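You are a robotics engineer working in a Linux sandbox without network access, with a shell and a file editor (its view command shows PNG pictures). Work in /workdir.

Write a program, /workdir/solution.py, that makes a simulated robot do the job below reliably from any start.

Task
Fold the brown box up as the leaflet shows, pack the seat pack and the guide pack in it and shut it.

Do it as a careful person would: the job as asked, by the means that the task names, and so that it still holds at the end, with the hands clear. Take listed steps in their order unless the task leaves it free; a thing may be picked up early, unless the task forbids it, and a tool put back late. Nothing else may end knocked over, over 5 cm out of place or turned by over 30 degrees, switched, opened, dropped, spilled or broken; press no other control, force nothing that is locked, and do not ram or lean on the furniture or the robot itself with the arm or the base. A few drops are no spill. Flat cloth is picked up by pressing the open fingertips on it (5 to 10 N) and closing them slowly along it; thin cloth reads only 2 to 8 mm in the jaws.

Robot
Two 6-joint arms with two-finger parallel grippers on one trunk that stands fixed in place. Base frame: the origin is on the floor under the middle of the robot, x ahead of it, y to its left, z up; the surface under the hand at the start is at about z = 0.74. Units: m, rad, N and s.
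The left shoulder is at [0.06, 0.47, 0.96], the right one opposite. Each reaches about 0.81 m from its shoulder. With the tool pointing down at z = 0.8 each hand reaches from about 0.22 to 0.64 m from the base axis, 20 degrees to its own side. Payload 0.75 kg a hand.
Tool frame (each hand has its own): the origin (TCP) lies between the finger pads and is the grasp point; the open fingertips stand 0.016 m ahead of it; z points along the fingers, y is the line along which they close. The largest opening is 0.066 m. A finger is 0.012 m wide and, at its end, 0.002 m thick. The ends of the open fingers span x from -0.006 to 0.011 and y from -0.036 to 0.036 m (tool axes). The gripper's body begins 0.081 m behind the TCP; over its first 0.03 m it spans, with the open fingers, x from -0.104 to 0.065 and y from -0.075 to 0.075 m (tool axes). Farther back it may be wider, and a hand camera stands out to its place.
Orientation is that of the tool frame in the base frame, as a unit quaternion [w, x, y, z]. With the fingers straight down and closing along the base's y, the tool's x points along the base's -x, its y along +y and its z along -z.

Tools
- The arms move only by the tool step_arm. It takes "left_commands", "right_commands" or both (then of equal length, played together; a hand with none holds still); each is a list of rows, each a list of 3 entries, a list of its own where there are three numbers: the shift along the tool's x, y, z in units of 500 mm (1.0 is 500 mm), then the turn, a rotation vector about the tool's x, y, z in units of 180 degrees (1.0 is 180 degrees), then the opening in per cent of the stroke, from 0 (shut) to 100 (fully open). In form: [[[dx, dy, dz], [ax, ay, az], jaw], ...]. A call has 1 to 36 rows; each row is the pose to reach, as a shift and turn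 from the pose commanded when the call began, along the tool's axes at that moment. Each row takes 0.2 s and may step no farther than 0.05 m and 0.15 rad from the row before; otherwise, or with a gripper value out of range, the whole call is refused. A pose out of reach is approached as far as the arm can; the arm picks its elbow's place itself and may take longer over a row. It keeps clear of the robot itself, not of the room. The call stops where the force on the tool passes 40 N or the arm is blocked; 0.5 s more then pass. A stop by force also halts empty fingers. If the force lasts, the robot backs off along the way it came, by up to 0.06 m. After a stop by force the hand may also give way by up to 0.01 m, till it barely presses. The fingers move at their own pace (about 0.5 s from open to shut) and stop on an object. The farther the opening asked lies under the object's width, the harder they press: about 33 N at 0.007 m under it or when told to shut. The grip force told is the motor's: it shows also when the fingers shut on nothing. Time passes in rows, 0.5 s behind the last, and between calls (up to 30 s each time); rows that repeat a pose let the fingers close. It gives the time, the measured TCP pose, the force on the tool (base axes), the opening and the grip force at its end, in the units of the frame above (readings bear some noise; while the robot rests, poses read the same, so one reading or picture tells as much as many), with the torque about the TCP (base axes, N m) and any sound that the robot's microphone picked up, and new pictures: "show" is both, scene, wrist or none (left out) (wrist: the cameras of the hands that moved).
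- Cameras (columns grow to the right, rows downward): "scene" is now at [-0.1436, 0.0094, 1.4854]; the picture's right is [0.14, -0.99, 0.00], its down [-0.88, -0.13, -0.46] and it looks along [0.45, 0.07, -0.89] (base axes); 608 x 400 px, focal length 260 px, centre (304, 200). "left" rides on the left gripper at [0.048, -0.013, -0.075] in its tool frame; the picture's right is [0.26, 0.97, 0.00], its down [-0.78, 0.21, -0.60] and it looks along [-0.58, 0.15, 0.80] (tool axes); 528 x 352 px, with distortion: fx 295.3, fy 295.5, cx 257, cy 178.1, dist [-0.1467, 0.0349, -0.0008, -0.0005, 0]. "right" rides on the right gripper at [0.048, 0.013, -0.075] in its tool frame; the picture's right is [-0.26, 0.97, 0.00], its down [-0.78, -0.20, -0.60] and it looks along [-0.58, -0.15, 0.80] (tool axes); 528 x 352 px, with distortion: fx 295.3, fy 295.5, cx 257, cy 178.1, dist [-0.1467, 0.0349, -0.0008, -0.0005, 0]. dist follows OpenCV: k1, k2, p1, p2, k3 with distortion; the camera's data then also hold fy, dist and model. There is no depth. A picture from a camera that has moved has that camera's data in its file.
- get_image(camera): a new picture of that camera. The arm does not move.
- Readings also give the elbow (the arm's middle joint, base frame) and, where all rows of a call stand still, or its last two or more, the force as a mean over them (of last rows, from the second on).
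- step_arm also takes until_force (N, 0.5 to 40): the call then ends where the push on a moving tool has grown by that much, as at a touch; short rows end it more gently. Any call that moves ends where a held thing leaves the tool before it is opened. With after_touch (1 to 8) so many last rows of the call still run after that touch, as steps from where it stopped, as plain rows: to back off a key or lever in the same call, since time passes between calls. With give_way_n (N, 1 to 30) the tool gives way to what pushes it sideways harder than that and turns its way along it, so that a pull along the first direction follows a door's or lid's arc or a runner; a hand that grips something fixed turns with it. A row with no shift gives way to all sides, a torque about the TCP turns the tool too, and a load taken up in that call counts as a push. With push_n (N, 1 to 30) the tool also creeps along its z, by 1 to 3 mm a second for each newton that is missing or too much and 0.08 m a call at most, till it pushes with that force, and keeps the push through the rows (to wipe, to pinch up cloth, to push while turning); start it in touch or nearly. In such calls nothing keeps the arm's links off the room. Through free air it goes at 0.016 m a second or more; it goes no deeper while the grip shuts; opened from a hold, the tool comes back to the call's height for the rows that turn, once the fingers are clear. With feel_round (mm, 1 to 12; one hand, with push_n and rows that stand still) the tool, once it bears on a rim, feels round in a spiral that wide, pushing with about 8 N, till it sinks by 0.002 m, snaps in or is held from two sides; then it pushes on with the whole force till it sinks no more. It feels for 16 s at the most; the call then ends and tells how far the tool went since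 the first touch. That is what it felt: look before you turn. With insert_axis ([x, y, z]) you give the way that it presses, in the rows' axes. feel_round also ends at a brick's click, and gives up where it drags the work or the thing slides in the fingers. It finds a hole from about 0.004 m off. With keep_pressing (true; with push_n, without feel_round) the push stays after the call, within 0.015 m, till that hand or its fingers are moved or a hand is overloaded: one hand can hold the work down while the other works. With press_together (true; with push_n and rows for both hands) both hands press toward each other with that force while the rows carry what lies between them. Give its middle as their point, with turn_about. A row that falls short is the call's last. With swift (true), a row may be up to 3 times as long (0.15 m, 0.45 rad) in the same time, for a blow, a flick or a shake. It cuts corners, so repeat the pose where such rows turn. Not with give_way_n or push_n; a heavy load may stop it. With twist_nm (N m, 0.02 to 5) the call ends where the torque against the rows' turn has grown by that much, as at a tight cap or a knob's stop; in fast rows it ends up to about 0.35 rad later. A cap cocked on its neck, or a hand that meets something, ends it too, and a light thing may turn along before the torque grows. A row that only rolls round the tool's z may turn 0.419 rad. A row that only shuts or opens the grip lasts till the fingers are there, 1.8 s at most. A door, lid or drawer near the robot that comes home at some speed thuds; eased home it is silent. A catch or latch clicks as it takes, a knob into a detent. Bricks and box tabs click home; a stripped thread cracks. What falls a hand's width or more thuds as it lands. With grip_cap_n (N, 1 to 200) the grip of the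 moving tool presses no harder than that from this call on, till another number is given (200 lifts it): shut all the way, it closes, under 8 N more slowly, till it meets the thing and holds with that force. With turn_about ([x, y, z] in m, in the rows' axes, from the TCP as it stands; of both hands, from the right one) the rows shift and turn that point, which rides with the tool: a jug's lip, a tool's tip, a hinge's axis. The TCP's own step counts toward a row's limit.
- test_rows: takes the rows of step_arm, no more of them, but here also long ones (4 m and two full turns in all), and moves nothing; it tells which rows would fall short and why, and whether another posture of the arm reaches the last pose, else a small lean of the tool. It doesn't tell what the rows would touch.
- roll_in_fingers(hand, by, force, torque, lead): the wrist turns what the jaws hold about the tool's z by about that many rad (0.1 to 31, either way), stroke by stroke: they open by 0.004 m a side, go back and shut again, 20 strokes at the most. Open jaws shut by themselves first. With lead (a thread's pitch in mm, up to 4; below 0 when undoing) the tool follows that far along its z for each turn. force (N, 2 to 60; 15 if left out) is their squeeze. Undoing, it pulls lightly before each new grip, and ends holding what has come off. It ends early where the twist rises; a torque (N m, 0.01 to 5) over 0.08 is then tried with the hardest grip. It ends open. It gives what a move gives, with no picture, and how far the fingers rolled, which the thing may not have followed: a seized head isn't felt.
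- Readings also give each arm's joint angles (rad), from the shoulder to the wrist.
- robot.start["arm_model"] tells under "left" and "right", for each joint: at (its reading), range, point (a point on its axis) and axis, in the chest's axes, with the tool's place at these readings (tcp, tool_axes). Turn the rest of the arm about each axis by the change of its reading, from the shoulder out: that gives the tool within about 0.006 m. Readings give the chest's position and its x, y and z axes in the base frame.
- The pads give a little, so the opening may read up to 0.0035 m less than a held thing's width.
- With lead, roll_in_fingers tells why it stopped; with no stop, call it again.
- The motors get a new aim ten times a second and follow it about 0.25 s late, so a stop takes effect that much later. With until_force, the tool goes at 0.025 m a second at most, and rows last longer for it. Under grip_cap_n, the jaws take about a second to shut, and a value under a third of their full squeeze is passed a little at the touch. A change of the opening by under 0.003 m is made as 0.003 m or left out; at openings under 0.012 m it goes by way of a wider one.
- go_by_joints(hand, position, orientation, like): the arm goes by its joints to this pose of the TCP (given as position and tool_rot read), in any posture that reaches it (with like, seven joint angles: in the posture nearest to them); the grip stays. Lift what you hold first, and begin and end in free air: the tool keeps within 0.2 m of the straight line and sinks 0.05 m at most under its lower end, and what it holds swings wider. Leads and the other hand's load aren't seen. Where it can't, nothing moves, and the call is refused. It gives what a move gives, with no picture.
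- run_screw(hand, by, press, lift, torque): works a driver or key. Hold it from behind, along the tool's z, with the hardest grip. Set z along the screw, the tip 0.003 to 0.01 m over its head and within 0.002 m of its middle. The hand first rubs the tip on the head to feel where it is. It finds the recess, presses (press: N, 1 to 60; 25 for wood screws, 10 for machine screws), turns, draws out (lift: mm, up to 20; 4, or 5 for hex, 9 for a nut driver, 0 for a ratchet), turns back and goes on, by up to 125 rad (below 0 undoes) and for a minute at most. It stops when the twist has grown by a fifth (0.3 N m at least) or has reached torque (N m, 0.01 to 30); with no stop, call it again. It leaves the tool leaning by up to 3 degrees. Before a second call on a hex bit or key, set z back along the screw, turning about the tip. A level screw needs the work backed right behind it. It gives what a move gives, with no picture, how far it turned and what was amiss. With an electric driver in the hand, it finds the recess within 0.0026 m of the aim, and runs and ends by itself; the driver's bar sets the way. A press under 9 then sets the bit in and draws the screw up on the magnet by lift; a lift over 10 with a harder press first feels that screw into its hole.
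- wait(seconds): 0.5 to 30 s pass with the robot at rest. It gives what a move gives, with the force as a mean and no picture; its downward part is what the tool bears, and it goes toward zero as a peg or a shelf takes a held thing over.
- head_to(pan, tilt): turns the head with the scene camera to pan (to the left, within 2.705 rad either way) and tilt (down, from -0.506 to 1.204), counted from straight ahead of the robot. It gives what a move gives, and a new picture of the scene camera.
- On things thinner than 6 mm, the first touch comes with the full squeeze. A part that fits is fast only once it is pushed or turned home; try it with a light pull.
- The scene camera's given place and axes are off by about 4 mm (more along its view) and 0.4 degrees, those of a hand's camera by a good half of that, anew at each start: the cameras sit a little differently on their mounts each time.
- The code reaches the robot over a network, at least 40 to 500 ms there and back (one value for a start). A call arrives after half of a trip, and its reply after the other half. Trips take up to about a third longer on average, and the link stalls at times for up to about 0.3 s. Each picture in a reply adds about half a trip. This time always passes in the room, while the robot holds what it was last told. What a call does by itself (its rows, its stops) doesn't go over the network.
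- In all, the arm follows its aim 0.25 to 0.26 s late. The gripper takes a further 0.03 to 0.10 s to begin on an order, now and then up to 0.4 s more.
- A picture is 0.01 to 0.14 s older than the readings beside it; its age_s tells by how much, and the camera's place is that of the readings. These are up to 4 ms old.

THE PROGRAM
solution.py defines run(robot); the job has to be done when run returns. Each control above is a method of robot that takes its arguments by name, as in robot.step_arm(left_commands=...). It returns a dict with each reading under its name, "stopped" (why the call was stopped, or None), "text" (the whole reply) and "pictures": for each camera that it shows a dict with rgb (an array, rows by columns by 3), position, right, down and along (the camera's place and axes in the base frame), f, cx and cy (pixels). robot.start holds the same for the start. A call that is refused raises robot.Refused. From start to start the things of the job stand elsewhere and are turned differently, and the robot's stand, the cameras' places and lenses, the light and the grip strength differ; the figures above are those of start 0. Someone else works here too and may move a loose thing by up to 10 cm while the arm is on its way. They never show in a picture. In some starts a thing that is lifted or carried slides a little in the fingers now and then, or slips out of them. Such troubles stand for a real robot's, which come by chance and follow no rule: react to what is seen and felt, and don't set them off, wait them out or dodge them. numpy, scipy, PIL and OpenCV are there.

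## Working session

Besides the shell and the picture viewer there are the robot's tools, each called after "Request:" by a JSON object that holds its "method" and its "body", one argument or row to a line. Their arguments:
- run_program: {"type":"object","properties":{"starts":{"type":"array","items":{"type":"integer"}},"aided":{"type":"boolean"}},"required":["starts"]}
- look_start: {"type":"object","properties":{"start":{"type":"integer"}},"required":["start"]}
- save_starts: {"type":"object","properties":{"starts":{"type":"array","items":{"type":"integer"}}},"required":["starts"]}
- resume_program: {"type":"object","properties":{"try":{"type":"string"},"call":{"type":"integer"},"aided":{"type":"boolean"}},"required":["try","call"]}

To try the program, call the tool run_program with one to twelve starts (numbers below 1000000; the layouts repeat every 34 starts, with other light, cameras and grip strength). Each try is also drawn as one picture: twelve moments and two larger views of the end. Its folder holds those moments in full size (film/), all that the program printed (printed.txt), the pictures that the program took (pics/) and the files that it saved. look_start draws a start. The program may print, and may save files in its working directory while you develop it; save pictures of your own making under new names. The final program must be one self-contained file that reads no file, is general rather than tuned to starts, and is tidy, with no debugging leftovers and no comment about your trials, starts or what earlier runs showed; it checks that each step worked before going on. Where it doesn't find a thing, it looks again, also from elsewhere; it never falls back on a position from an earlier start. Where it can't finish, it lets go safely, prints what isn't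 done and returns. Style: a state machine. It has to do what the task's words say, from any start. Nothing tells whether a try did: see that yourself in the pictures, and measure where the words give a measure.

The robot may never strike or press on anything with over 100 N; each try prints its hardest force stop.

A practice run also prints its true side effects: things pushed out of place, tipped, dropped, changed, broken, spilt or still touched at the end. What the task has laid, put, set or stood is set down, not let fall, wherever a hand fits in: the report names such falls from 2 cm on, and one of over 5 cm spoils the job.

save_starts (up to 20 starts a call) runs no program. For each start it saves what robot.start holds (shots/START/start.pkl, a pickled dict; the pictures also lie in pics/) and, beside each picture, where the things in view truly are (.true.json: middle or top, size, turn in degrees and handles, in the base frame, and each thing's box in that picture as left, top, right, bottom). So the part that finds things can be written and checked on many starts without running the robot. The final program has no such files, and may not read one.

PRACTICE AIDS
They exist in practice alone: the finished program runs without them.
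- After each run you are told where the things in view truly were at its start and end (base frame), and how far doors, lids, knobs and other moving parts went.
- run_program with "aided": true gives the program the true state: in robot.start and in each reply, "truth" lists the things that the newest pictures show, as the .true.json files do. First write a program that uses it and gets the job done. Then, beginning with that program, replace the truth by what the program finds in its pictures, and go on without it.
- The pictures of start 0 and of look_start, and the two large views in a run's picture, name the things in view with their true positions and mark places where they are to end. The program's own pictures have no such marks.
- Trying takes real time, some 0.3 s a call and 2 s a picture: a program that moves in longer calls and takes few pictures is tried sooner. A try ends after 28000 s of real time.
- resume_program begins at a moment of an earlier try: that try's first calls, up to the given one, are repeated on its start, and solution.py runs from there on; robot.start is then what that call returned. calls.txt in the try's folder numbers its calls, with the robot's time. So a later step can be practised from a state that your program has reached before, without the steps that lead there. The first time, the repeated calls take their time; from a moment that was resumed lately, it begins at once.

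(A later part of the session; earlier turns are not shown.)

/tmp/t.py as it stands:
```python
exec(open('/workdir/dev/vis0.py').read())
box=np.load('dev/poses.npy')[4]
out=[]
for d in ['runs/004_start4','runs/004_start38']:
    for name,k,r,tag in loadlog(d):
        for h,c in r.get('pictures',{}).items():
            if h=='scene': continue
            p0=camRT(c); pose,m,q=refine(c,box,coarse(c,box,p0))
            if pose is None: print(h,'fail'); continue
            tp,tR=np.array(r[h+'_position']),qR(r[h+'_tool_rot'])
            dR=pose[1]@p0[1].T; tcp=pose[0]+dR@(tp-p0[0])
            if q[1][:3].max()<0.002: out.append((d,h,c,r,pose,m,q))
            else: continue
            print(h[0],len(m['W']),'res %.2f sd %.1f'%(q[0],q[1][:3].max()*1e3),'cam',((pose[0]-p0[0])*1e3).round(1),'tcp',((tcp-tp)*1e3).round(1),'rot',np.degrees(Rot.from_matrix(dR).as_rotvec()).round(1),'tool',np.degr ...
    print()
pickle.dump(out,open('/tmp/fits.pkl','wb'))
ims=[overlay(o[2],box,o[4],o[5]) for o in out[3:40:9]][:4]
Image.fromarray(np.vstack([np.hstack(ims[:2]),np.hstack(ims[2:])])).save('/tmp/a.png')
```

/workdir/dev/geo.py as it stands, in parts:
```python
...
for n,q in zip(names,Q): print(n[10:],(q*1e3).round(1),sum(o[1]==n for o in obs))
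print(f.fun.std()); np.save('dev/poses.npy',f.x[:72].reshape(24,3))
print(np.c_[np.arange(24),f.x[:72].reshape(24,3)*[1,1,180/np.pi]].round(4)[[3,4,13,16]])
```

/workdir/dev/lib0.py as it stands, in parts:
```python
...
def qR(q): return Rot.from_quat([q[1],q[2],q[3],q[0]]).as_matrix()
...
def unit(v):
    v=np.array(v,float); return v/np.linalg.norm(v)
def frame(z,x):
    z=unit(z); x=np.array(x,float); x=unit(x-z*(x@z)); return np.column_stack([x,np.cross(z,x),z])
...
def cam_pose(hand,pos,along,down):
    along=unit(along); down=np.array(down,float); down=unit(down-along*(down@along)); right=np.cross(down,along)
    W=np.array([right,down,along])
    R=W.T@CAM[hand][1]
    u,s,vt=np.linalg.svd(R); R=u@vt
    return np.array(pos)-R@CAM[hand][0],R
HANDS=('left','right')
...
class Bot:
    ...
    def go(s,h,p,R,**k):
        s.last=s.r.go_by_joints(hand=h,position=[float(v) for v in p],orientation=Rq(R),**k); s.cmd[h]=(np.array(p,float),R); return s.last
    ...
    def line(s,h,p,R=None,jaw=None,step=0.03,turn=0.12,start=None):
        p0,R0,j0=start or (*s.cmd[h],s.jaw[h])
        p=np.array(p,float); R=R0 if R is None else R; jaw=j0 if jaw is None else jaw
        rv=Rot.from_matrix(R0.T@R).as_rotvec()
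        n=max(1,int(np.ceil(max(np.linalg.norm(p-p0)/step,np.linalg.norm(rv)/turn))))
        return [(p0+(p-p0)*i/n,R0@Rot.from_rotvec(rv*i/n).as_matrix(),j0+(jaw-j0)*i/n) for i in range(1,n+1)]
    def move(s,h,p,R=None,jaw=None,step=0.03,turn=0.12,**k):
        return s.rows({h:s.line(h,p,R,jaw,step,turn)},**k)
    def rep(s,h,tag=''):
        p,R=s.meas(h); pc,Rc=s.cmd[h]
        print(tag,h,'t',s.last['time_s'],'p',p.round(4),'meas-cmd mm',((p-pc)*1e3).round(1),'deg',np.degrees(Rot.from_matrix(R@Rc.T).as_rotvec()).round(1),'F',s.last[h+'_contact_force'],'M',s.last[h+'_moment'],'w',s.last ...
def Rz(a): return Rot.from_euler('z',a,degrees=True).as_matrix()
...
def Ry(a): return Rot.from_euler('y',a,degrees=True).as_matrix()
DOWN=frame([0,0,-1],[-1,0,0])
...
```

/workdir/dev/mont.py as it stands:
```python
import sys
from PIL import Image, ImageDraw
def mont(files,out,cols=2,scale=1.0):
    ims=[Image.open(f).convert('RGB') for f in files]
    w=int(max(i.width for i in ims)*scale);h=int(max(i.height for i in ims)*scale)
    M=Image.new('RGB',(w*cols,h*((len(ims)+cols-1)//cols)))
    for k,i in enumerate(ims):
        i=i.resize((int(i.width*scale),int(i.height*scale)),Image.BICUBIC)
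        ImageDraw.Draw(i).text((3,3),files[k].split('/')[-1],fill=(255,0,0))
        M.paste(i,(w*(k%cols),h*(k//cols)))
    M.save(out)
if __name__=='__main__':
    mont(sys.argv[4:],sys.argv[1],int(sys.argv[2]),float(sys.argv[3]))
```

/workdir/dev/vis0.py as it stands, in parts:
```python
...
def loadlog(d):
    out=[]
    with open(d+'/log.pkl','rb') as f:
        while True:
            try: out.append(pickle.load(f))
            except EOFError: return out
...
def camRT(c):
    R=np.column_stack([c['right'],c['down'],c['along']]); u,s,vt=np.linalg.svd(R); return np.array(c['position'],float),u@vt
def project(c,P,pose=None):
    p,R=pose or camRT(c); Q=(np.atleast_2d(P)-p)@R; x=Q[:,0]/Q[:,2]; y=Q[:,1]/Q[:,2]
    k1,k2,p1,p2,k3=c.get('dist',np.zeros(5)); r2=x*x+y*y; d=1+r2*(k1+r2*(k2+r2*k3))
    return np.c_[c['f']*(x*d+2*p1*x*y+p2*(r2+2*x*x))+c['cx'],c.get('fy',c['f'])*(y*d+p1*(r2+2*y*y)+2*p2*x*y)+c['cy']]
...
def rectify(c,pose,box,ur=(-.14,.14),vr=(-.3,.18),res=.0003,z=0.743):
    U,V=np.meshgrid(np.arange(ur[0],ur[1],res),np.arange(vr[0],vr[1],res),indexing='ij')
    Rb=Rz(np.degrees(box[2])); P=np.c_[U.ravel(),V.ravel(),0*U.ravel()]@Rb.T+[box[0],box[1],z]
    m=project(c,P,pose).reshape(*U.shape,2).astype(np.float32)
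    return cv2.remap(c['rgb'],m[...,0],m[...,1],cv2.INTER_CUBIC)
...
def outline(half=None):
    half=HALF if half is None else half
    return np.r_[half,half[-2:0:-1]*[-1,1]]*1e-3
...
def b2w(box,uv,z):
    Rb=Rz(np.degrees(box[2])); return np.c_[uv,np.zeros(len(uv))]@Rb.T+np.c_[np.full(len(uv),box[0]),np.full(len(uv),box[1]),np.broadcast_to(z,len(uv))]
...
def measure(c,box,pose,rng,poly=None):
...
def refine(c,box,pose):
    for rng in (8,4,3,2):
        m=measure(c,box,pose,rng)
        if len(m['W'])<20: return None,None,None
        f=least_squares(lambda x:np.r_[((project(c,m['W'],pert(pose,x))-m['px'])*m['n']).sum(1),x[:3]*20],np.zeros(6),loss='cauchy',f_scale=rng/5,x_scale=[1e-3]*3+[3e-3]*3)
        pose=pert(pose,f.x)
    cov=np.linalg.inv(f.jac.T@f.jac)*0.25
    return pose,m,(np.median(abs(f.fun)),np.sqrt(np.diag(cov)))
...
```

View /tmp/a.png

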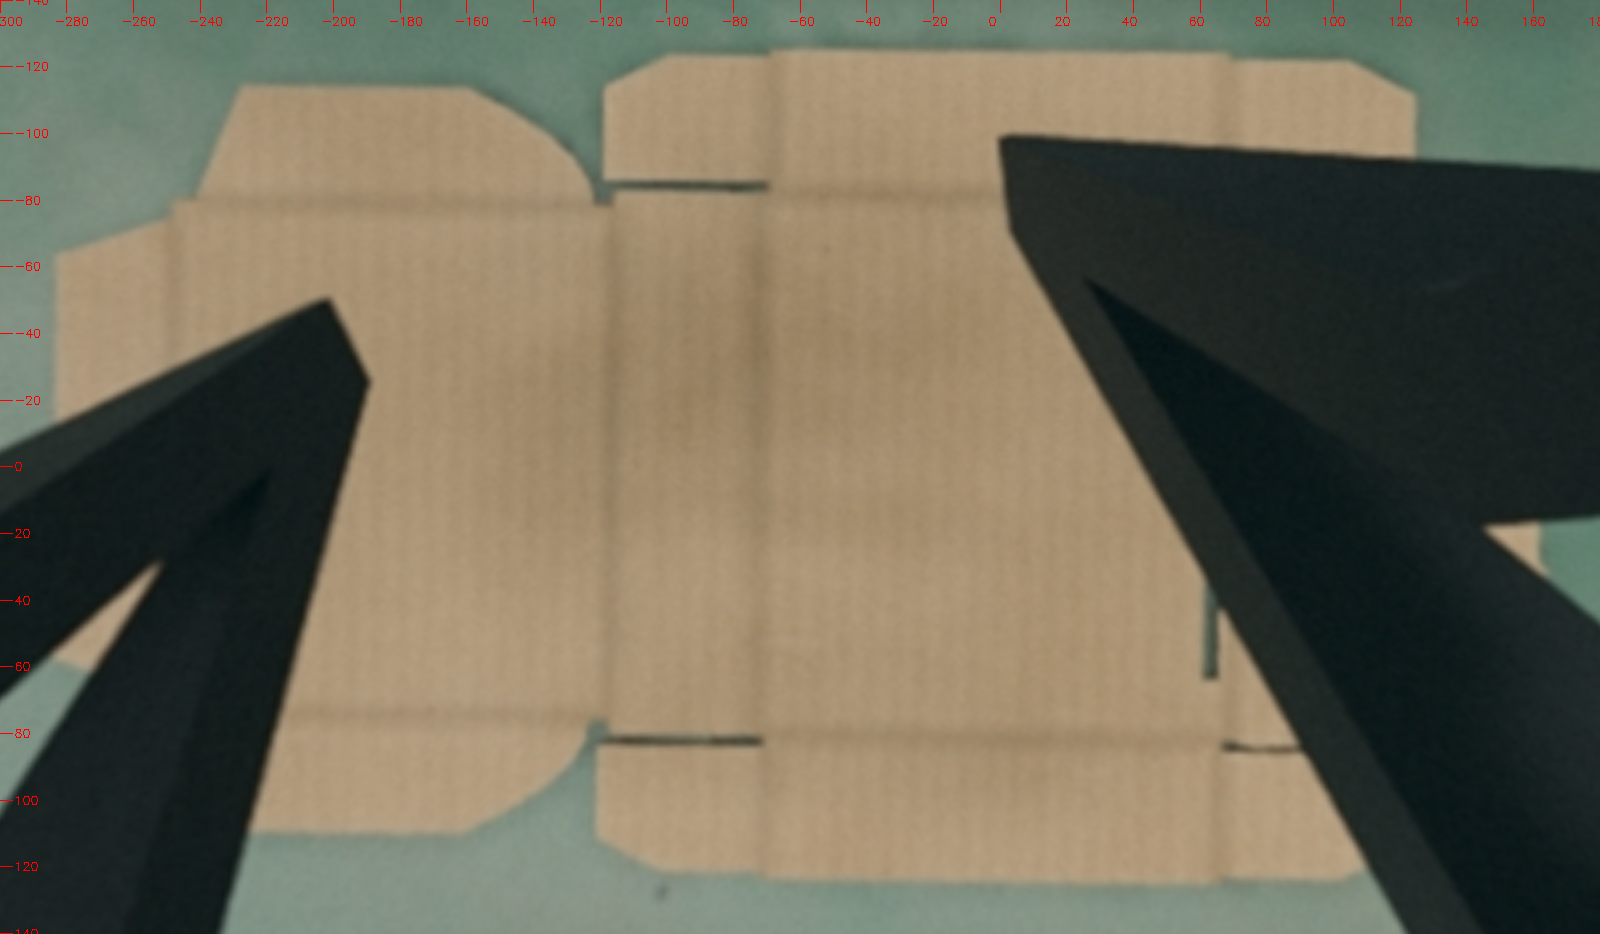

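```bash
cd /workdir; sed -i "s/        for h,c in r.get('pictures',{}).items():/        if 'left_position' in r: last=r\n        r={**last,'pictures':r.get('pictures',{})}\n&/" /tmp/t.py; python3 /tmp/t.py
```

```text
r 142 res 0.14 sd 1.4 cam [-8.8  6.1 -2. ] tcp [-4.   4.6  1.5] rot [-1.8 -3.6  0.9] tool [ 1.8 -3.6 -0.9]
left fail
l 153 res 0.14 sd 1.2 cam [1.7 0.8 1. ] tcp [ 1.1 -2.6  0.4] rot [-1.8  0.7 -2.2] tool [1.  0.6 2.6]
left fail
l 261 res 0.10 sd 0.6 cam [ 3.3 -1.4  0.7] tcp [ 1.6 -2.6  0.8] rot [-0.7  0.9 -0.7] tool [ 0.9 -0.8  0.5]
left fail
l 294 res 0.12 sd 0.7 cam [ 4.9 -2.6 -0.4] tcp [ 2.8 -5.5  0.9] rot [-1.9  0.9 -1.2] tool [ 1.3 -1.5  1.5]
r 185 res 0.20 sd 0.8 cam [-4.1  3.6 -1.9] tcp [-0.4  0.1 -1.7] rot [-2.4 -2.5  0.7] tool [ 2.6 -2.3 -0.1]
r 159 res 0.17 sd 1.0 cam [-6.   3.5 -0.9] tcp [-1.9  4.9  2.6] rot [-0.6 -3.3  2.1] tool [ 2.7 -2.8 -1. ]
r 105 res 0.13 sd 0.9 cam [0.4 1.2 4.9] tcp [1.4 0.6 4.9] rot [-1.1 -2.1  2.1] tool [ 2.1  0.8 -2.2]
r 118 res 0.12 sd 1.0 cam [-0.5  6.6  6.4] tcp [1.9 2.  2.2] rot [-3.2 -2.7  1.1] tool [-0.9  4.2 -0.7]
r 170 res 0.31 sd 0.5 cam [0.4 2.9 4.6] tcp [1.3 1.2 3.7] rot [-1.8 -2.1  2.2] tool [ 2.1  1.7 -2.3]
r 172 res 0.26 sd 1.2 cam [-4.   4.7 -1.4] tcp [-0.1  1.5 -1.2] rot [-2.1 -2.6  0.5] tool [ 2.9 -1.6  0.5]
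r 134 res 0.27 sd 0.7 cam [-7.5  2.8 -0.9] tcp [-2.7  1.8  1.5] rot [-1.6 -3.   1.9] tool [ 0.2 -3.1 -2.3]
r 152 res 0.15 sd 0.5 cam [-6.4  3.3 -1.4] tcp [-1.5  2.7  1.5] rot [-1.4 -3.2  1.6] tool [ 1.4 -3.4 -1.2]
r 158 res 0.22 sd 0.5 cam [-6.   5.  -0.9] tcp [-1.8  5.8  2.5] rot [-1.1 -3.   2. ] tool [ 0.8 -3.2 -1.8]
r 149 res 0.27 sd 1.8 cam [-5.2  5.3  1.3] tcp [-0.8  3.5  2.6] rot [-1.3 -2.9  0.5] tool [ 3.  -0.4  1.1]
r 140 res 0.11 sd 0.8 cam [-2.1 -0.4  2.3] tcp [-0.3 -0.7  3.2] rot [-1.3 -2.4  2. ] tool [ 2.7 -0.1 -2.2]
r 112 res 0.34 sd 0.7 cam [-6.7  1.1 -0.9] tcp [-3.6  0.1  0.7] rot [-1.8 -2.3  1.9] tool [ 1.3 -1.9 -2.6]

r 177 res 0.10 sd 1.5 cam [-0.7  6.6 -7.9] tcp [ 3.1  5.  -5.1] rot [-1.3 -2.9  0.1] tool [ 1.3 -2.9 -0. ]
left fail
l 165 res 0.26 sd 1.3 cam [0.4 1.8 6.8] tcp [-0.2 -1.8  6.1] rot [-1.8  0.8 -2.4] tool [0.9 0.7 2.8]
left fail
l 255 res 0.15 sd 0.7 cam [3.5 4.5 5.5] tcp [1.3 3.4 5.3] rot [-0.5  1.1 -1. ] tool [ 1.1 -0.7  0.9]
l 124 res 0.23 sd 1.5 cam [2.4 3.4 5.7] tcp [1.6 0.8 6.1] rot [-1.5  0.3 -0.9] tool [1.5 0.  1. ]
left fail
l 272 res 0.13 sd 0.8 cam [5.9 3.2 4.4] tcp [3.1 0.4 5.6] rot [-1.8  1.2 -1.5] tool [ 1.4 -1.4  1.8]
r 176 res 0.20 sd 0.9 cam [-3.8  4.2 -9.4] tcp [-0.4  0.7 -9.2] rot [-2.3 -2.2  0.5] tool [ 2.5 -2.1  0.1]
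r 149 res 0.17 sd 0.9 cam [-1.4  4.8 -6.3] tcp [ 2.5  5.8 -3.1] rot [-0.7 -3.1  1.7] tool [ 2.6 -2.5 -0.7]
r 99 res 0.10 sd 0.8 cam [ 2.1  7.1 -0.9] tcp [ 3.3  6.4 -1. ] rot [-1.1 -2.1  1.8] tool [ 2.1  0.8 -1.9]
r 111 res 0.09 sd 1.4 cam [-5.1 12.6  1.3] tcp [-2.1  8.  -3.3] rot [-3.4 -3.1  0.8] tool [-0.7  4.6 -0.4]
r 179 res 0.34 sd 0.4 cam [ 1.3  8.5 -1.4] tcp [ 2.3  6.6 -2.5] rot [-1.9 -2.1  1.9] tool [ 2.   1.8 -2. ]
r 160 res 0.19 sd 1.0 cam [-5.1 10.2 -8.8] tcp [-1.1  6.1 -8.7] rot [-2.7 -2.6  0.1] tool [ 3.2 -1.5  1.1]
r 105 res 0.19 sd 0.9 cam [-5.4  2.  -8.7] tcp [-0.8  0.8 -6.4] rot [-1.6 -2.9  1.7] tool [ 0.2 -3.  -2.1]
r 63 res 0.10 sd 1.9 cam [-4.3  5.4 -4.1] tcp [-1.1  4.2 -3. ] rot [-1.3 -1.8  1.9] tool [-0.4 -1.2 -2.7]
r 149 res 0.11 sd 0.5 cam [-2.6  2.5 -7.4] tcp [ 1.8  1.8 -4.8] rot [-1.3 -3.   1.3] tool [ 1.3 -3.1 -0.9]
r 125 res 0.11 sd 0.5 cam [-1.   4.5 -6.2] tcp [ 2.8  5.  -3.2] rot [-1.  -2.7  1.7] tool [ 0.8 -2.9 -1.5]
r 129 res 0.17 sd 1.5 cam [-5.8  6.9 -7.4] tcp [-0.8  4.6 -6. ] rot [-1.6 -3.3  0.3] tool [ 3.3 -0.4  1.4]
r 121 res 0.26 sd 1.5 cam [ 1.2 10.7  0. ] tcp [ 3.2  8.4 -0.9] rot [-1.8 -2.2  1.6] tool [ 1.8  2.3 -1.5]
r 135 res 0.12 sd 0.8 cam [ 0.8  4.2 -3.5] tcp [ 2.6  3.5 -2.9] rot [-1.4 -2.3  1.7] tool [ 2.6 -0.  -1.8]
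r 95 res 0.36 sd 0.8 cam [-2.5  4.6 -6.6] tcp [-0.3  3.2 -5.5] rot [-1.9 -1.6  1.6] tool [ 1.5 -1.4 -2.1]
```

```bash
cd /workdir; cat >> dev/lib0.py <<'EOF'
IDX=[0,1,3,4,5,6]
class Kin:
    def __init__(s,start,h):
        m=start['arm_model'][h]; o=np.array(start['chest position']); A=np.array(start['chest axes']).T
        s.at=np.array(m['at'])[IDX]; s.lim=np.array(m['range'])[IDX]
        s.pt=np.array(m['point'])[IDX]@A.T+o; s.ax=np.array([unit(a) for a in np.array(m['axis'])[IDX]@A.T])
        s.tcp=A@m['tcp']+o; u,_,vt=np.linalg.svd(A@np.array(m['tool_axes']).T); s.R=u@vt
    def fk(s,q):
        R=np.eye(3); t=np.zeros(3); P=[];A=[]
        for j in range(6):
            p=R@s.pt[j]+t; a=R@s.ax[j]; P.append(p);A.append(a)
            Rj=cv2.Rodrigues(a*(q[j]-s.at[j]))[0]; R=Rj@R; t=Rj@(t-p)+p
        p=R@s.tcp+t; P=np.array(P);A=np.array(A)
        return p,R@s.R,np.vstack([np.cross(A,p-P).T,A.T]),P
    def ik(s,p,R,q):
        q=np.array(q,float)
        for i in range(60):
            p0,R0,J,_=s.fk(q); e=np.r_[p-p0,0.2*cv2.Rodrigues(R@R0.T)[0].ravel()]
            if np.linalg.norm(e)<1e-5: break
            J=J*np.array([1,1,1,.2,.2,.2])[:,None]
            dq=J.T@np.linalg.solve(J@J.T+1e-5*np.eye(6),e); dq*=min(1,0.3/abs(dq).max())
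            q=np.clip(q+dq,s.lim[:,0],s.lim[:,1])
        return q,np.linalg.norm(e)
EOF
cat > /tmp/t2.py <<'EOF'
exec(open('/workdir/dev/vis0.py').read())
out=pickle.load(open('/tmp/fits.pkl','rb'))
for d in ['runs/004_start4','runs/004_start38']:
    L=loadlog(d); st=L[0][2]
    for h in ['right']:
        K=Kin(st,h); O=[o for o in out if o[0]==d and o[1]==h]
        rows=[];Y=[];Jv=[];E=[]
        for _,_,c,r,pose,m,q in O:
            qq=np.array(r[h+'_joint angles'])[IDX]; p,R,J,P=K.fk(qq)
            tp,tR=np.array(r[h+'_position']),qR(r[h+'_tool_rot']); p0=camRT(c)
            dR=pose[1]@p0[1].T; tcp=pose[0]+dR@(tp-p0[0]); w=Rot.from_matrix(dR).as_rotvec()
            print('q',qq.round(2),'fk err',((p-tp)*1e3).round(1),np.degrees(Rot.from_matrix(R@tR.T).as_rotvec()).round(1),'dq',np.degrees(np.linalg.solve(J,np.r_[tcp-tp,w])).round(1))
EOF
python3 /tmp/t2.py
```

```text
q [0.77 0.39 1.31 0.   1.46 0.77] fk err [ 0.6 -0.2  0.1] [-0.  0.  0.] dq [ 2.4 -0.9  1.1 -3.8 -1.5  1.9]
q [0.51 0.71 1.08 0.43 1.67 0.45] fk err [-0.3  0.2  0.6] [-0.1  0.   0. ] dq [ 1.2 -0.8  0.6 -3.  -1.2  0.7]
q [ 1.06  0.49  1.48 -0.29  1.4   0.47] fk err [0.2 0.  0.1] [ 0.   0.  -0.1] dq [ 2.  -0.4  0.7 -3.3 -1.   1.5]
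q [ 0.69  0.22  1.86 -0.1   0.97 -0.81] fk err [-0.2 -0.4  0.7] [-0.  -0.1  0.1] dq [ 1.  -0.8  0.2 -2.5 -0.4  0.2]
q [ 0.47  0.71  1.09  0.14  1.46 -1.99] fk err [ 0.1 -0.8  0.4] [ 0.   0.1 -0.1] dq [ 1.7 -0.3 -0.4 -4.  -0.5  1.4]
q [ 0.64  0.44  1.71  0.03  0.95 -0.94] fk err [ 0.2 -0.1  0.6] [ 0.  -0.1 -0.1] dq [ 1.2 -0.5 -0.1 -3.3 -0.1  0.9]
q [0.57 0.85 0.66 0.32 2.03 0.27] fk err [ 0.1 -0.   0.9] [-0.  -0.  -0.1] dq [ 1.2 -0.7  0.7 -3.1 -1.1  0.2]
q [0.74 0.46 1.6  0.2  1.   1.15] fk err [-0.   0.1  0.5] [ 0.  -0.  -0.1] dq [ 1.7 -0.9  0.8 -3.6 -1.4  1.3]
q [0.83 0.62 1.28 0.01 1.37 0.85] fk err [-0.4  0.2  0.1] [-0. -0.  0.] dq [ 1.7 -0.7  0.9 -3.3 -1.3  1.1]
q [ 0.97  0.48  1.56 -0.16  1.14  1.04] fk err [ 0.2 -0.1  0.5] [-0.1 -0.  -0. ] dq [ 1.9 -0.1 -0.1 -3.4 -0.4  1.5]
q [ 0.86  1.03  0.38 -0.16  2.2  -0.21] fk err [ 0.4 -0.3  0.4] [ 0.  -0.1 -0.1] dq [ 1.3 -0.4  0.4 -2.8 -0.8  0.5]
q [ 0.71  0.36  1.75  0.02  1.   -0.32] fk err [-0.1  0.3  0.5] [-0.   0.1 -0. ] dq [ 1.1 -0.9  0.8 -3.  -0.9  0.6]
q [0.61 0.36 1.89 0.51 0.74 0.6 ] fk err [ 0.5 -0.   0.6] [ 0.1 -0.1  0. ] dq [ 1.4 -0.9  0.7 -3.4 -1.2  1.2]
q [0.92 0.35 1.16 0.   1.65 0.91] fk err [ 0.3 -0.2  0.2] [-0.1 -0.   0. ] dq [ 1.4  0.7 -0.  -3.1 -1.4  1.2]
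q [0.5  0.7  1.09 0.43 1.66 0.45] fk err [ 0.1 -0.3 -0.3] [ 0.  -0.  -0.1] dq [ 1.2 -0.2  1.2 -2.9 -2.2  0.4]
q [ 1.06  0.49  1.48 -0.29  1.39  0.48] fk err [ 0.1 -0.1  0. ] [-0.  -0.1 -0. ] dq [ 1.5  0.7 -0.  -3.2 -1.3  1.4]
q [ 0.7   0.22  1.86 -0.1   0.97 -0.8 ] fk err [-0.4  0.2 -0.3] [ 0.1 -0.1  0.1] dq [ 1.5  0.7 -0.6 -2.7 -0.9  1.1]
q [ 0.47  0.72  1.08  0.14  1.47 -1.99] fk err [-0.3  0.  -0.2] [0. 0. 0.] dq [ 2.5 -0.4  0.9 -4.2 -2.1  2.4]
q [ 0.64  0.44  1.71  0.03  0.96 -0.95] fk err [0.2 0.  0. ] [-0.  -0.1 -0.1] dq [ 1.8  0.9 -0.9 -3.3 -0.5  1.7]
q [0.57 0.84 0.68 0.32 2.02 0.27] fk err [ 0.2 -0.3 -0.3] [ 0.   0.1 -0.1] dq [ 1.7  0.   0.8 -3.3 -1.9  1. ]
q [0.74 0.46 1.6  0.2  1.   1.14] fk err [ 0.5 -0.1  0.3] [ 0. -0.  0.] dq [ 1.4 -0.   1.1 -3.4 -2.4  0.9]
q [0.71 0.31 1.91 0.34 0.54 1.63] fk err [-0.2 -0.4  0.3] [-0.1  0.   0. ] dq [ 1.2  0.5 -0.3 -3.  -0.9  0.9]
q [0.83 0.61 1.29 0.01 1.37 0.85] fk err [-0.1 -0.  -0.2] [ 0.1 -0.   0.1] dq [ 1.2  0.1  0.7 -3.1 -1.8  0.9]
q [ 0.97  0.48  1.56 -0.16  1.14  1.05] fk err [ 0.3 -0.5  0.3] [ 0. -0. -0.] dq [ 1.3  0.8 -0.4 -3.1 -1.   1.2]
q [ 0.86  1.01  0.41 -0.16  2.18 -0.2 ] fk err [ 0.4  0.1 -0.3] [ 0.1 -0.1  0. ] dq [ 1.5 -0.9  3.  -2.8 -2.9  1.4]
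q [ 0.71  0.36  1.63 -0.17  1.15 -1.09] fk err [-0.2 -0.2 -0.7] [0.1 0.  0. ] dq [ 1.8  1.1 -1.2 -3.1 -0.1  1.6]
q [ 0.71  0.35  1.75  0.02  1.   -0.31] fk err [ 0.1 -0.5 -0.1] [-0.  -0.1 -0.1] dq [ 1.3  0.5 -0.2 -3.  -1.2  1.1]
q [0.62 0.36 1.89 0.52 0.73 0.59] fk err [-0.7 -0.1 -0.6] [0.1 0.  0. ] dq [ 1.4  0.7 -0.5 -3.1 -1.1  1.5]
```

```bash
cd /workdir; cat > /tmp/t3.py <<'EOF'
exec(open('/workdir/dev/vis0.py').read())
import vis0
out=pickle.load(open('/tmp/fits.pkl','rb')); box=np.load('dev/poses.npy')[4]
poses=[o[4] for o in out]; half=HALF.copy()
for it in range(3):
    HALF=half
    poses=[refine(o[2],box,p)[0] for o,p in zip(out,poses)]
    M=[measure(o[2],box,p,3) for o,p in zip(out,poses)]
    n=len(half); acc={}
    for o,p,m in zip(out,poses,M):
        c=o[2]; a=project(c,m['W'],p); Nw=b2w([0,0,box[2]],m['N'],0)
        g=((project(c,m['W']+Nw*1e-3,p)-a)*m['n']).sum(1); e=((m['px']-a)*m['n']).sum(1)/g
        for (i,s),ee,fc in zip(m['I'],e,m['facing']):
            i=int(i)
            if i>=n-1: i=2*(n-1)-1-i; s=1-s
            acc.setdefault(i,[]).append((s,ee,fc))
    A=[];y=[]
    for i,v in sorted(acc.items()):
        v=np.array(v); t=unit(half[i+1]-half[i]); nn=np.array([-t[1],t[0]])
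        if it==2: print(i,half[i].round(1),half[i+1].round(1),len(v),'away %.2f facing %.2f'%(np.median(v[v[:,2]==0,1]),np.median(v[v[:,2]==1,1])))
        for s,e,fc in v:
            if abs(e-np.median(v[:,1]))>1: continue
            r=np.zeros((n,2)); r[i]=nn*(1-s); r[i+1]=nn*s; A.append(r.ravel()*(0.3 if fc else 1)); y.append(e*(0.3 if fc else 1))
    A=np.array(A); d=np.linalg.solve(A.T@A+0.5*np.eye(2*n),A.T@y).reshape(n,2); d[0,0]=d[-1,0]=0
    half=half+d
np.save('/tmp/half.npy',half)
# mosaic
ims=[];ws=[]
for o,p in zip(out,poses):
    if o[1]!='right' or o[0][-1]!='4': continue
    c=dict(o[2]); im=rectify(c,p,box).astype(float); im[im.mean(2)<70]=np.nan; ims.append(im.astype(np.float32))
im=np.nan_to_num(np.nanmedian(ims,0)).astype(np.uint8)
for q in outline(half): cv2.circle(im,(int((q[1]+.3)/.0003),int((q[0]+.14)/.0003)),2,(255,0,0),-1)
for u in range(-140,141,20): 
    y=int((u+140)/.3); cv2.line(im,(0,y),(12,y),(255,0,0)); cv2.putText(im,str(u),(14,y+4),0,.4,(255,0,0))
for v in range(-300,181,20):
    x=int((v+300)/.3); cv2.line(im,(x,0),(x,12),(255,0,0)); cv2.putText(im,str(v),(x-12,25),0,.4,(255,0,0))
Image.fromarray(im).save('/tmp/a.png')
EOF
python3 /tmp/t3.py 2>/dev/null
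```

```text
0 [  0.  161.4] [ 35.  161.6] 283 away 0.03 facing 0.03
2 [ 37.  164.4] [ 60.  164.2] 157 away 0.03 facing -0.01
4 [ 62.  161.4] [ 76.1 161.2] 89 away 0.06 facing -0.04
5 [ 76.1 161.2] [ 78.9 114.6] 328 away 0.01 facing 0.05
7 [ 82.  114.6] [81.  68.2] 6 away -0.09 facing 0.71
9 [84.7 68.2] [ 84.7 123.1] 38 away 0.02 facing -0.41
10 [ 84.7 123.1] [112.7 123.1] 161 away 0.07 facing -0.06
11 [112.7 123.1] [122.7 103.1] 145 away 0.03 facing -0.03
12 [122.7 103.1] [122.7  68.2] 231 away -0.01 facing -0.01
14 [124.6  68.2] [124.4 -68.2] 1044 away -0.03 facing -0.04
16 [122.5 -68.2] [122.3 -99.3] 245 away -0.03 facing 0.09
17 [122.3 -99.3] [ 112.2 -119.2] 202 away 0.02 facing nan
18 [ 112.2 -119.2] [  84.6 -119.4] 276 away 0.01 facing 0.00
19 [  84.6 -119.4] [ 84.7 -68.2] 322 away 0.09 facing -0.21
21 [ 81.1 -68.2] [  81.1 -114.5] 275 away -0.12 facing 0.26
24 [  77. -121.] [  88.8 -125.7] 80 away 0.02 facing -0.16
25 [  88.8 -125.7] [  97.1 -134.6] 79 away 0.01 facing -0.29
26 [  97.1 -134.6] [ 104.3 -145.5] 89 away 0.04 facing 0.00
27 [ 104.3 -145.5] [ 111.7 -160.1] 120 away 0.02 facing 0.08
28 [ 111.7 -160.1] [ 111.6 -227.4] 461 away 0.02 facing -0.03
29 [ 111.6 -227.4] [  77.9 -240.7] 221 away -0.00 facing nan
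32 [  72.2 -247.3] [  60.3 -282.2] 197 away 0.02 facing nan
33 [  60.3 -282.2] [   0.  -282.1] 391 away 0.03 facing nan
```

View /tmp/a.png

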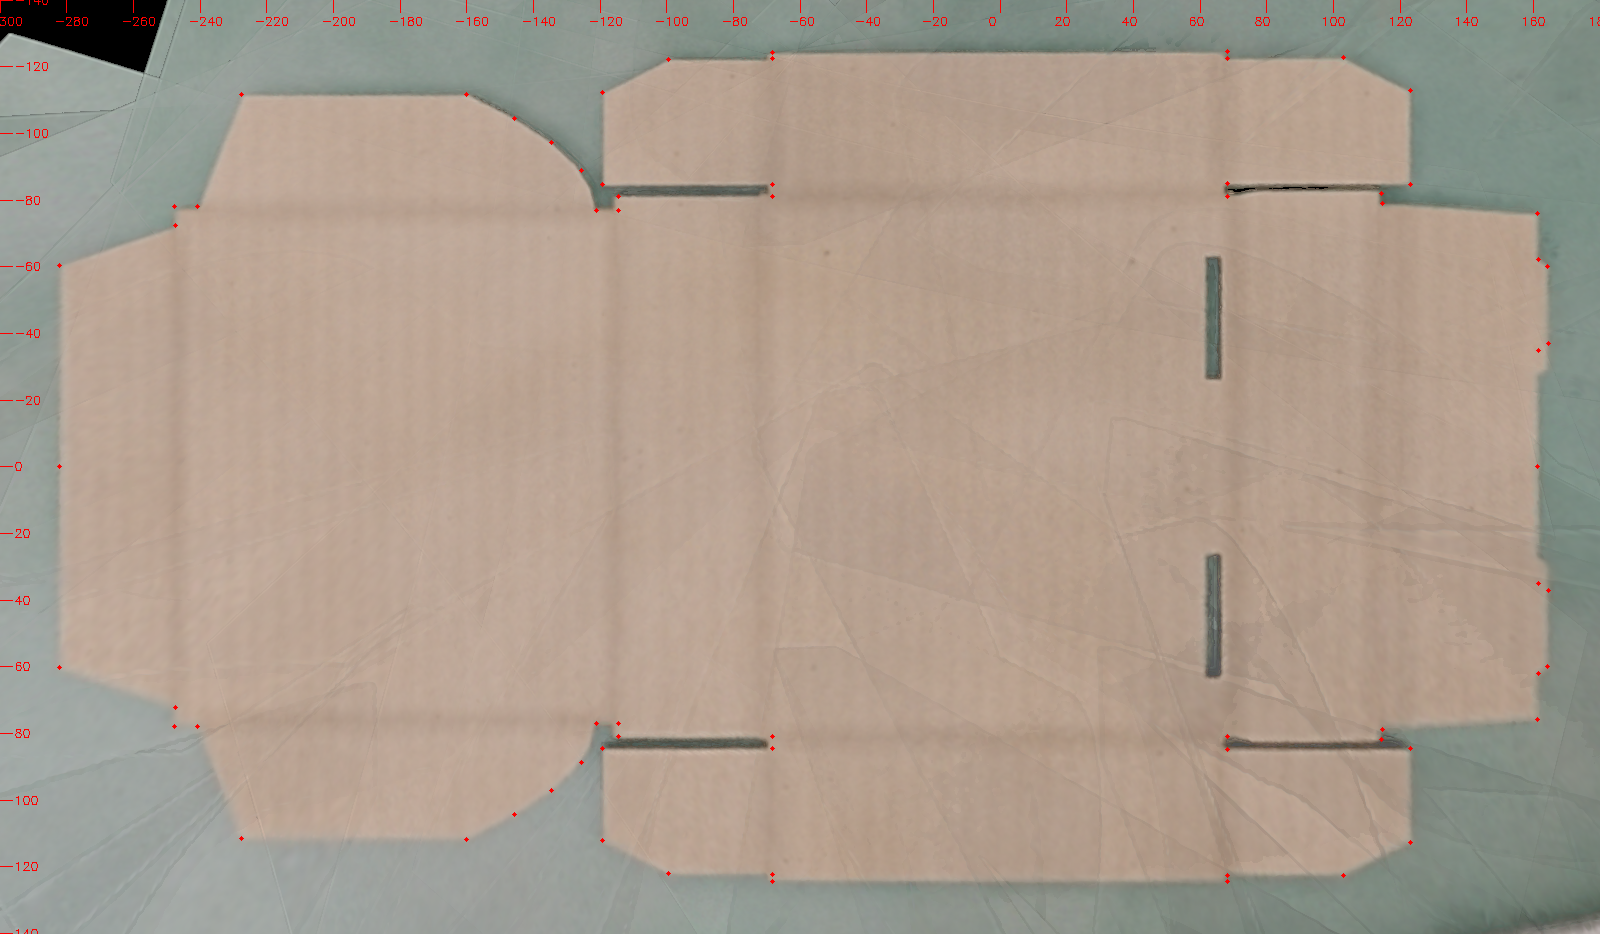

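```bash
cd /workdir; python3 - <<'EOF'
import numpy as np
h=np.array([(0,161.4),(27.5,161.4),(30,164.3),(60,164.3),(62.5,161.4),(76.1,161.4),(78.9,114.6),(83,114.6),(83,69),(84.7,69),(84.7,123.1),(112.7,123.1),(122.5,103.1),(122.5,68.2),(124.5,68.2),(124.5,-68.2),(122.5,-68.2),(122.5,-99.3),(112.3,-119.3),(84.7,-119.3),(84.7,-70),(81.1,-70),(81.1,-114.5),(77,-114.5),(77,-121.5),(88.8,-125.7),(97.1,-134.6),(104.3,-145.5),(111.6,-160.1),(111.6,-227.4),(77.9,-240.7),(77.9,-247.6),(72.2,-247.6),(60.3,-282.1),(0,-282.1)])
np.save('dev/half.npy',h)
EOF
cat > /tmp/t4.py <<'EOF'
exec(open('/workdir/dev/vis0.py').read())
out=pickle.load(open('/tmp/fits.pkl','rb')); box=np.load('dev/poses.npy')[4]
for d in ['runs/004_start4','runs/004_start38']:
    L=loadlog(d); st=L[0][2]; h='right'
    K=Kin(st,h); O=[o for o in out if o[0]==d and o[1]==h]
    D=[]
    for _,_,c,r,pose,m,q in O:
        pose,m,_=refine(c,box,pose)
        qq=np.array(r[h+'_joint angles'])[IDX]; p,R,J,P=K.fk(qq)
        tau=J.T@np.r_[r[h+'_contact_force'],r[h+'_moment']]
        D.append((c,qq,p,R,m,pose,P,tau,r))
    def campose(x,dd,mode):
        c,qq,p,R,m,pose,P,tau,r=dd; dq=x[:6].copy()
        if mode>=1:
            rad=unit((P[4]-P[0])*[1,1,0]); g=P[4]+R[:,2]*0.08
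            dq[1]+=x[12]*((g-P[1])@rad-.5); dq[2]+=x[13]*((g-P[2])@rad-.3); dq[4]+=x[14]*((g-P[4])@rad)
        if mode>=2: dq+=x[15:21]*np.clip(tau/np.array([.6,2,2,.2,.3,.15]),-1,1)
        p2,R2,_,_=K.fk(qq+dq); dR=R2@R.T; c0=camRT(c)
        return (p2+dR@(c0[0]-p)+R2@x[6:9],R2@Rot.from_rotvec(x[9:12]).as_matrix()@R2.T@dR@c0[1]),p2
    for mode in (0,1,2):
        def res(x):
            return np.concatenate([((project(dd[0],dd[4]['W'],campose(x,dd,mode)[0])-dd[4]['px'])*dd[4]['n']).sum(1) for dd in D]+[x[12:]*10])
        f=least_squares(res,np.zeros(21),loss='soft_l1',f_scale=.5,x_scale=1e-3)
        print(d,mode,'med res',np.median(abs(f.fun)).round(2),'dq',np.degrees(f.x[:6]).round(2),'mount',(f.x[6:9]*1e3).round(1),np.degrees(f.x[9:12]).round(2),'sag',np.degrees(f.x[12:15]).round(1),'lash',np.degrees(f.x[15:]).round(2))
        E=np.array([campose(f.x,dd,mode)[0][0]-dd[5][0] for dd in D])*1e3; print('   cam pos err sd',E.std(0).round(2))
    # servo
    cmd=None; rows=[]
    for name,k,r,tag in L:
        if name=='go_by_joints' and k['hand']==h: cmd=(np.array(k['position']),qR(k['orientation']))
        elif name=='step_arm' and h+'_commands' in k:
            row=k[h+'_commands'][-1]; cmd=(cmd[0]+cmd[1]@np.array(row[0])*.5,cmd[1]@Rot.from_rotvec(np.array(row[1])*np.pi).as_matrix())
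        else: continue
        qq=np.array(r[h+'_joint angles'])[IDX]; p,R,J,P=K.fk(qq); qc,e=K.ik(*cmd,qq)
        tau=J.T@np.r_[r[h+'_contact_force'],r[h+'_moment']]
        if d[-1]=='4': print('q-qc',np.degrees(qq-qc).round(2),'tau',tau.round(2),'e %.4f'%e)
EOF
python3 /tmp/t4.py 2>/dev/null
```

```text
runs/004_start4 0 med res 0.33 dq [  1.05   0.57  -0.31  -2.77  -0.86 -22.46] mount [-6.  20.3 -5.6] [ 0.19 -0.24 22.89] sag [0. 0. 0.] lash [0. 0. 0. 0. 0. 0.]
   cam pos err sd [0.86 0.81 0.83]
runs/004_start4 1 med res 0.31 dq [  1.04   0.53  -0.17  -2.78  -0.97 -17.29] mount [-3.1 16.2 -5.6] [ 0.15 -0.27 17.7 ] sag [ 0.3  0.4 -2. ] lash [0. 0. 0. 0. 0. 0.]
   cam pos err sd [0.79 0.76 0.85]
runs/004_start4 2 med res 0.27 dq [  1.06   0.53  -0.18  -2.79  -0.96 -21.63] mount [-5.4 19.5 -5.3] [ 0.15 -0.29 22.08] sag [ 0.9  0.6 -3. ] lash [ 0.04 -0.02 -0.04  0.05 -0.    0.1 ]
   cam pos err sd [0.75 0.84 0.81]
q-qc [ 0.26  1.18 -0.18 -0.01 -0.22  0.33] tau [ 0.21 -0.01 -3.74  0.18 -2.74  0.03] e 0.0000
q-qc [-0.04  0.23  0.8  -0.31 -0.33 -0.34] tau [ 1.56  1.71  5.12 -0.74  3.53 -0.08] e 0.0000
q-qc [-0.36  2.55 -0.3   0.51  0.48 -0.59] tau [ 0.87  0.04 -5.02 -0.2  -3.5  -0.01] e 0.0000
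q-qc [ 0.27  1.97  0.2  -0.29  0.16  0.67] tau [ 0.64  0.34 -4.69 -0.02 -2.93 -0.03] e 0.0000
q-qc [ 0.11  0.01  1.09 -0.13 -0.49  0.56] tau [ 0.51  1.59  5.49 -0.27  3.91  0.01] e 0.0000
q-qc [-0.06  2.59 -0.35  0.19  0.31 -0.29] tau [-0.14  0.35 -4.92  0.06 -3.16  0.01] e 0.0000
q-qc [ 0.08  0.59 -0.21 -0.4   0.31 -0.52] tau [ 1.85  2.6   5.43 -0.2   4.48  0.02] e 0.0000
q-qc [-0.12  2.48 -0.19  0.13  0.48 -0.17] tau [-0.63  1.03 -4.25  0.17 -3.15  0.01] e 0.0000
q-qc [ 0.09  2.33 -0.19 -0.02  0.64 -0.33] tau [-0.34  1.26 -3.67  0.13 -2.06 -0.05] e 0.0000
q-qc [-0.18  0.18  0.58  0.49 -0.06  0.17] tau [-0.29  1.12  5.26  0.01  3.51  0.04] e 0.0000
q-qc [-0.33  2.5  -0.1   0.74  0.17 -0.43] tau [ 0.36  0.08 -5.01 -0.11 -3.4  -0.03] e 0.0000
q-qc [ 0.09 -3.81  8.8   1.47 -0.12  3.69] tau [-0.44  1.32  3.07  0.07  3.61 -0.01] e 0.0126
q-qc [ 0.87  1.07  2.86 -0.92 -2.29  4.19] tau [ 0.72  0.6  -4.26 -0.12 -3.09 -0.  ] e 0.0000
q-qc [ 0.69 -0.45  2.53 -0.6  -3.08  2.74] tau [-0.23 -1.79 -2.2  -0.27 -0.48 -0.13] e 0.0000
q-qc [ 0.71  1.13  2.88  0.79 -3.94  0.38] tau [-1.11  0.95 -3.92  0.27 -2.42 -0.03] e 0.0000
q-qc [ 0.66  0.07  4.67 -0.16 -4.42  1.24] tau [-0.45  2.62  1.27 -0.38 -0.56 -0.02] e 0.0000
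q-qc [ 2.84 -2.6   4.64  0.68 -2.57  4.8 ] tau [ 0.09 -0.21 -3.42  0.3  -2.34  0.08] e 0.0000
runs/004_start38 0 med res 0.35 dq [ 1.15  0.51 -0.26 -2.68 -0.92 13.12] mount [  0.5 -10.4   0.8] [  0.09  -0.05 -12.36] sag [0. 0. 0.] lash [0. 0. 0. 0. 0. 0.]
   cam pos err sd [1.04 0.86 0.96]
runs/004_start38 1 med res 0.31 dq [ 1.14  0.52 -0.24 -2.67 -0.96 15.96] mount [  0.5 -12.9   0.7] [  0.09  -0.03 -15.21] sag [ 0.7 -1.2 -0.7] lash [0. 0. 0. 0. 0. 0.]
   cam pos err sd [1.09 0.82 0.98]
runs/004_start38 2 med res 0.27 dq [ 1.15  0.56 -0.33 -2.72 -0.87 36.49] mount [ -2.7 -29.9   1.2] [  0.05  -0.06 -35.71] sag [ 1.8 -0.8 -1.9] lash [ 0.02 -0.03 -0.06 -0.01 -0.01 -0.04]
   cam pos err sd [1.09 0.8  0.94]
```

```bash
cd /workdir; cat >> dev/lib0.py <<'EOF'
def quiet():
    import sys
    sys.stdout.flush(); sys.stdout=open('out.txt','w',buffering=1)
EOF
cat dev/lib0.py > solution.py; cat >> solution.py <<'EOF'
def run(robot):
    quiet()
    b=Bot(robot); r=b.r
    # gripper portraits
    b.go('left',[0.36,0.16,0.92],DOWN)
    p,R=cam_pose('right',[0.36,-0.10,0.95],[0,1,0.0],[0,0,1])
    R=frame([0,1,-0.45],[0,0,-1]); b.go('right',[0.35,-0.05,0.93],R)
    for yaw,jaw in [(0,100),(-90,100),(-90,0),(-45,0),(0,0),(-135,100)]:
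        b.move('left',b.cmd['left'][0],Rz(yaw)@DOWN,jaw); r.wait(seconds=1); r.get_image(camera='right')
    b.go('right',[0.3,-0.3,0.95],DOWN)
    b.go('left',[0.33,0.15,0.9],Rz(-60)@DOWN)
    b.move('left',[0.33,0.15,0.9],jaw=100)
    # plate
    b.go('right',[0.33,-0.15,0.92],Rz(170)@DOWN); r.get_image(camera='right')
    b.go('right',[0.36,-0.25,0.82],Rz(150)@Ry(-20)@DOWN); r.get_image(camera='right')
    # servo data
    rng=np.random.default_rng(0)
    cen={'left':np.array([0.36,0.12,0.83]),'right':np.array([0.36,-0.14,0.83])}
    R0={'left':Rz(-56)@Ry(-30)@DOWN,'right':Rz(56)@Ry(-30)@DOWN}
    b.go('right',[0.36,-0.2,0.95],DOWN)
    for h in HANDS: b.go(h,cen[h],R0[h])
    r.tag='servo'
    for k in range(14):
        paths={}
        for h in HANDS:
            p=cen[h]+rng.uniform(-1,1,3)*[.05,.04,.035]; R=Rot.from_rotvec(rng.uniform(-1,1,3)*0.25).as_matrix()@R0[h]
            paths[h]=b.line(h,p,R,step=0.012,turn=0.06)
        b.rows(paths)
        if k%3==0:
            for w in (0.5,1,3): b.last=r.wait(seconds=w)
        d={h:unit(rng.normal(size=3)) for h in HANDS}
        if k<6: d={h:np.eye(3)[k%3]*(1 if k<3 else -1) for h in HANDS}
        for i in range(10): b.rows({h:b.line(h,b.cmd[h][0]+d[h]*0.002) for h in HANDS})
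        for h in HANDS: b.rep(h)
EOF
```

```text
(no output)
```

Request:
{"method": "run_program", "body": {
  "starts": [17],
  "aided": true
}}

```text
start 17: the program ran to its end; ended at 208 s after 199 calls; force stops 0; side effects: none; picture: runs/005_start17/film.png
truly, at the start (base frame, m): brown box middle [0.388, 0.015, 0.741], turned 175.0 degrees; seat pack middle [0.349, 0.347, 0.752], turned 72.0 degrees; brown box inside top [0.388, 0.013, 0.743], turned 175.0 degrees; guide pack middle [0.453, 0.274, 0.75], turned -45.0 degrees; brown box right side middle [0.285, 0.024, 0.741], turned to 0.0 degrees (shut 90.0, open 0.0); brown box right back ear middle [0.277, -0.068, 0.741], turned to 0.0 degrees (shut 90.0, open 0.0); brown box back wall middle [0.38, -0.078, 0.741], turned to -0.0 degrees (shut 90.0, open 0.0); brown box right front ear middle [0.293, 0.119, 0.741], turned to -0.0 degrees (shut 90.0, open 0.0); brown box right lid wing middle [0.279, -0.16, 0.741], turned to 0.0 degrees (shut 90.0, open 0.0); brown box front wall middle [0.396, 0.108, 0.741], turned to -0.0 degrees (shut 90.0, open 0.0); brown box lid middle [0.372, -0.166, 0.741], turned to 0.0 degrees (shut 90.0, open 0.0); brown box inner wall middle [0.4, 0.157, 0.741], turned to 0.0 degrees (shut 90.0, open 0.0); brown box wall top middle [0.398, 0.133, 0.741], turned to -0.0 degrees (shut 90.0, open 0.0); brown box left side middle [0.491, 0.006, 0.741], turned to 0.0 degrees (shut 90.0, open 0.0); brown box left back ear middle [0.482, -0.086, 0.741], turned to 0.0 degrees (shut 90.0, open 0.0); brown box left front ear middle [0.498, 0.101, 0.741], turned to -0.0 degrees (shut 90.0, open 0.0)
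truly, at the end (base frame, m): brown box middle [0.388, 0.015, 0.742], turned 175.0 degrees; seat pack middle [0.349, 0.347, 0.752], turned 72.0 degrees; brown box inside top [0.388, 0.014, 0.743], turned 175.0 degrees; guide pack middle [0.453, 0.274, 0.75], turned -45.0 degrees; brown box inner wall middle [0.4, 0.157, 0.742], turned to -0.0 degrees (shut 90.0, open 0.0); brown box right front ear middle [0.293, 0.119, 0.742], turned to -0.0 degrees (shut 90.0, open 0.0); brown box wall top middle [0.398, 0.133, 0.742], turned to -0.0 degrees (shut 90.0, open 0.0); brown box front wall middle [0.396, 0.108, 0.742], turned to 0.0 degrees (shut 90.0, open 0.0); brown box right back ear middle [0.277, -0.068, 0.741], turned to 0.0 degrees (shut 90.0, open 0.0); brown box back wall middle [0.38, -0.078, 0.742], turned to 0.0 degrees (shut 90.0, open 0.0); brown box right side middle [0.285, 0.024, 0.742], turned to -0.0 degrees (shut 90.0, open 0.0); brown box right lid wing middle [0.279, -0.16, 0.741], turned to 0.0 degrees (shut 90.0, open 0.0); brown box lid middle [0.372, -0.165, 0.741], turned to 0.0 degrees (shut 90.0, open 0.0); brown box left front ear middle [0.499, 0.101, 0.742], turned to -0.0 degrees (shut 90.0, open 0.0); brown box left back ear middle [0.482, -0.086, 0.741], turned to 0.0 degrees (shut 90.0, open 0.0); brown box lid flap middle [0.365, -0.249, 0.741], turned to 0.0 degrees (shut 90.0, open 0.0)
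truly, parts that move: brown box right side turns from 90 (shut) to 0 (open) degrees: 0 at the start, 0 to 0 on the way, -0 at the end; brown box right back ear turns from 90 (shut) to 0 (open) degrees: 0 at the start, 0 to 0 on the way, 0 at the end; brown box back wall turns from 90 (shut) to 0 (open) degrees: -0 at the start, -0 to -0 on the way, 0 at the end; brown box right front ear turns from 90 (shut) to 0 (open) degrees: -0 at the start, -0 to -0 on the way, -0 at the end; brown box right lid wing turns from 90 (shut) to 0 (open) degrees: 0 at the start, 0 to 0 on the way, 0 at the end; brown box front wall turns from 90 (shut) to 0 (open) degrees: -0 at the start, -0 to -0 on the way, 0 at the end; brown box lid turns from 90 (shut) to 0 (open) degrees: 0 at the start, 0 to 0 on the way, 0 at the end; brown box inner wall turns from 90 (shut) to 0 (open) degrees: 0 at the start, 0 to 0 on the way, -0 at the end
```

```bash
cd /workdir; d=$(ls -d runs/* | tail -1); tail -4 $d/out.txt; python3 dev/mont.py /tmp/a.png 3 1.2 $(ls $d/pics/*right.png | grep -v 000_)
```

```text
 left t 197.8 p [0.4465 0.161  0.8541] meas-cmd mm [ 40.7  49.5 -21.8] deg [11.  12.7  8.1] F [-18.5, 11.2, -0.7] M [-0.26, -0.29, 0.1] w 0.0659
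 right t 197.8 p [ 0.2839 -0.1281  0.8576] meas-cmd mm [-51.4  49.   10.2] deg [  9.2  -5.3 -11.9] F [-3.1, -3.4, 3.5] M [0.0, -0.36, -0.18] w 0.0659
 left t 207.9 p [0.3345 0.191  0.7967] meas-cmd mm [21.9 48.3 -2.7] deg [12.3 13.4  7.9] F [9.1, -12.4, -5.9] M [0.3, 0.26, 0.11] w 0.0659
 right t 207.9 p [ 0.3048 -0.0592  0.8667] meas-cmd mm [-42.9  41.6  19.9] deg [  8.3  -5.9 -12.3] F [-7.6, -11.4, 3.5] M [-0.01, -0.05, 0.02] w 0.0659
```

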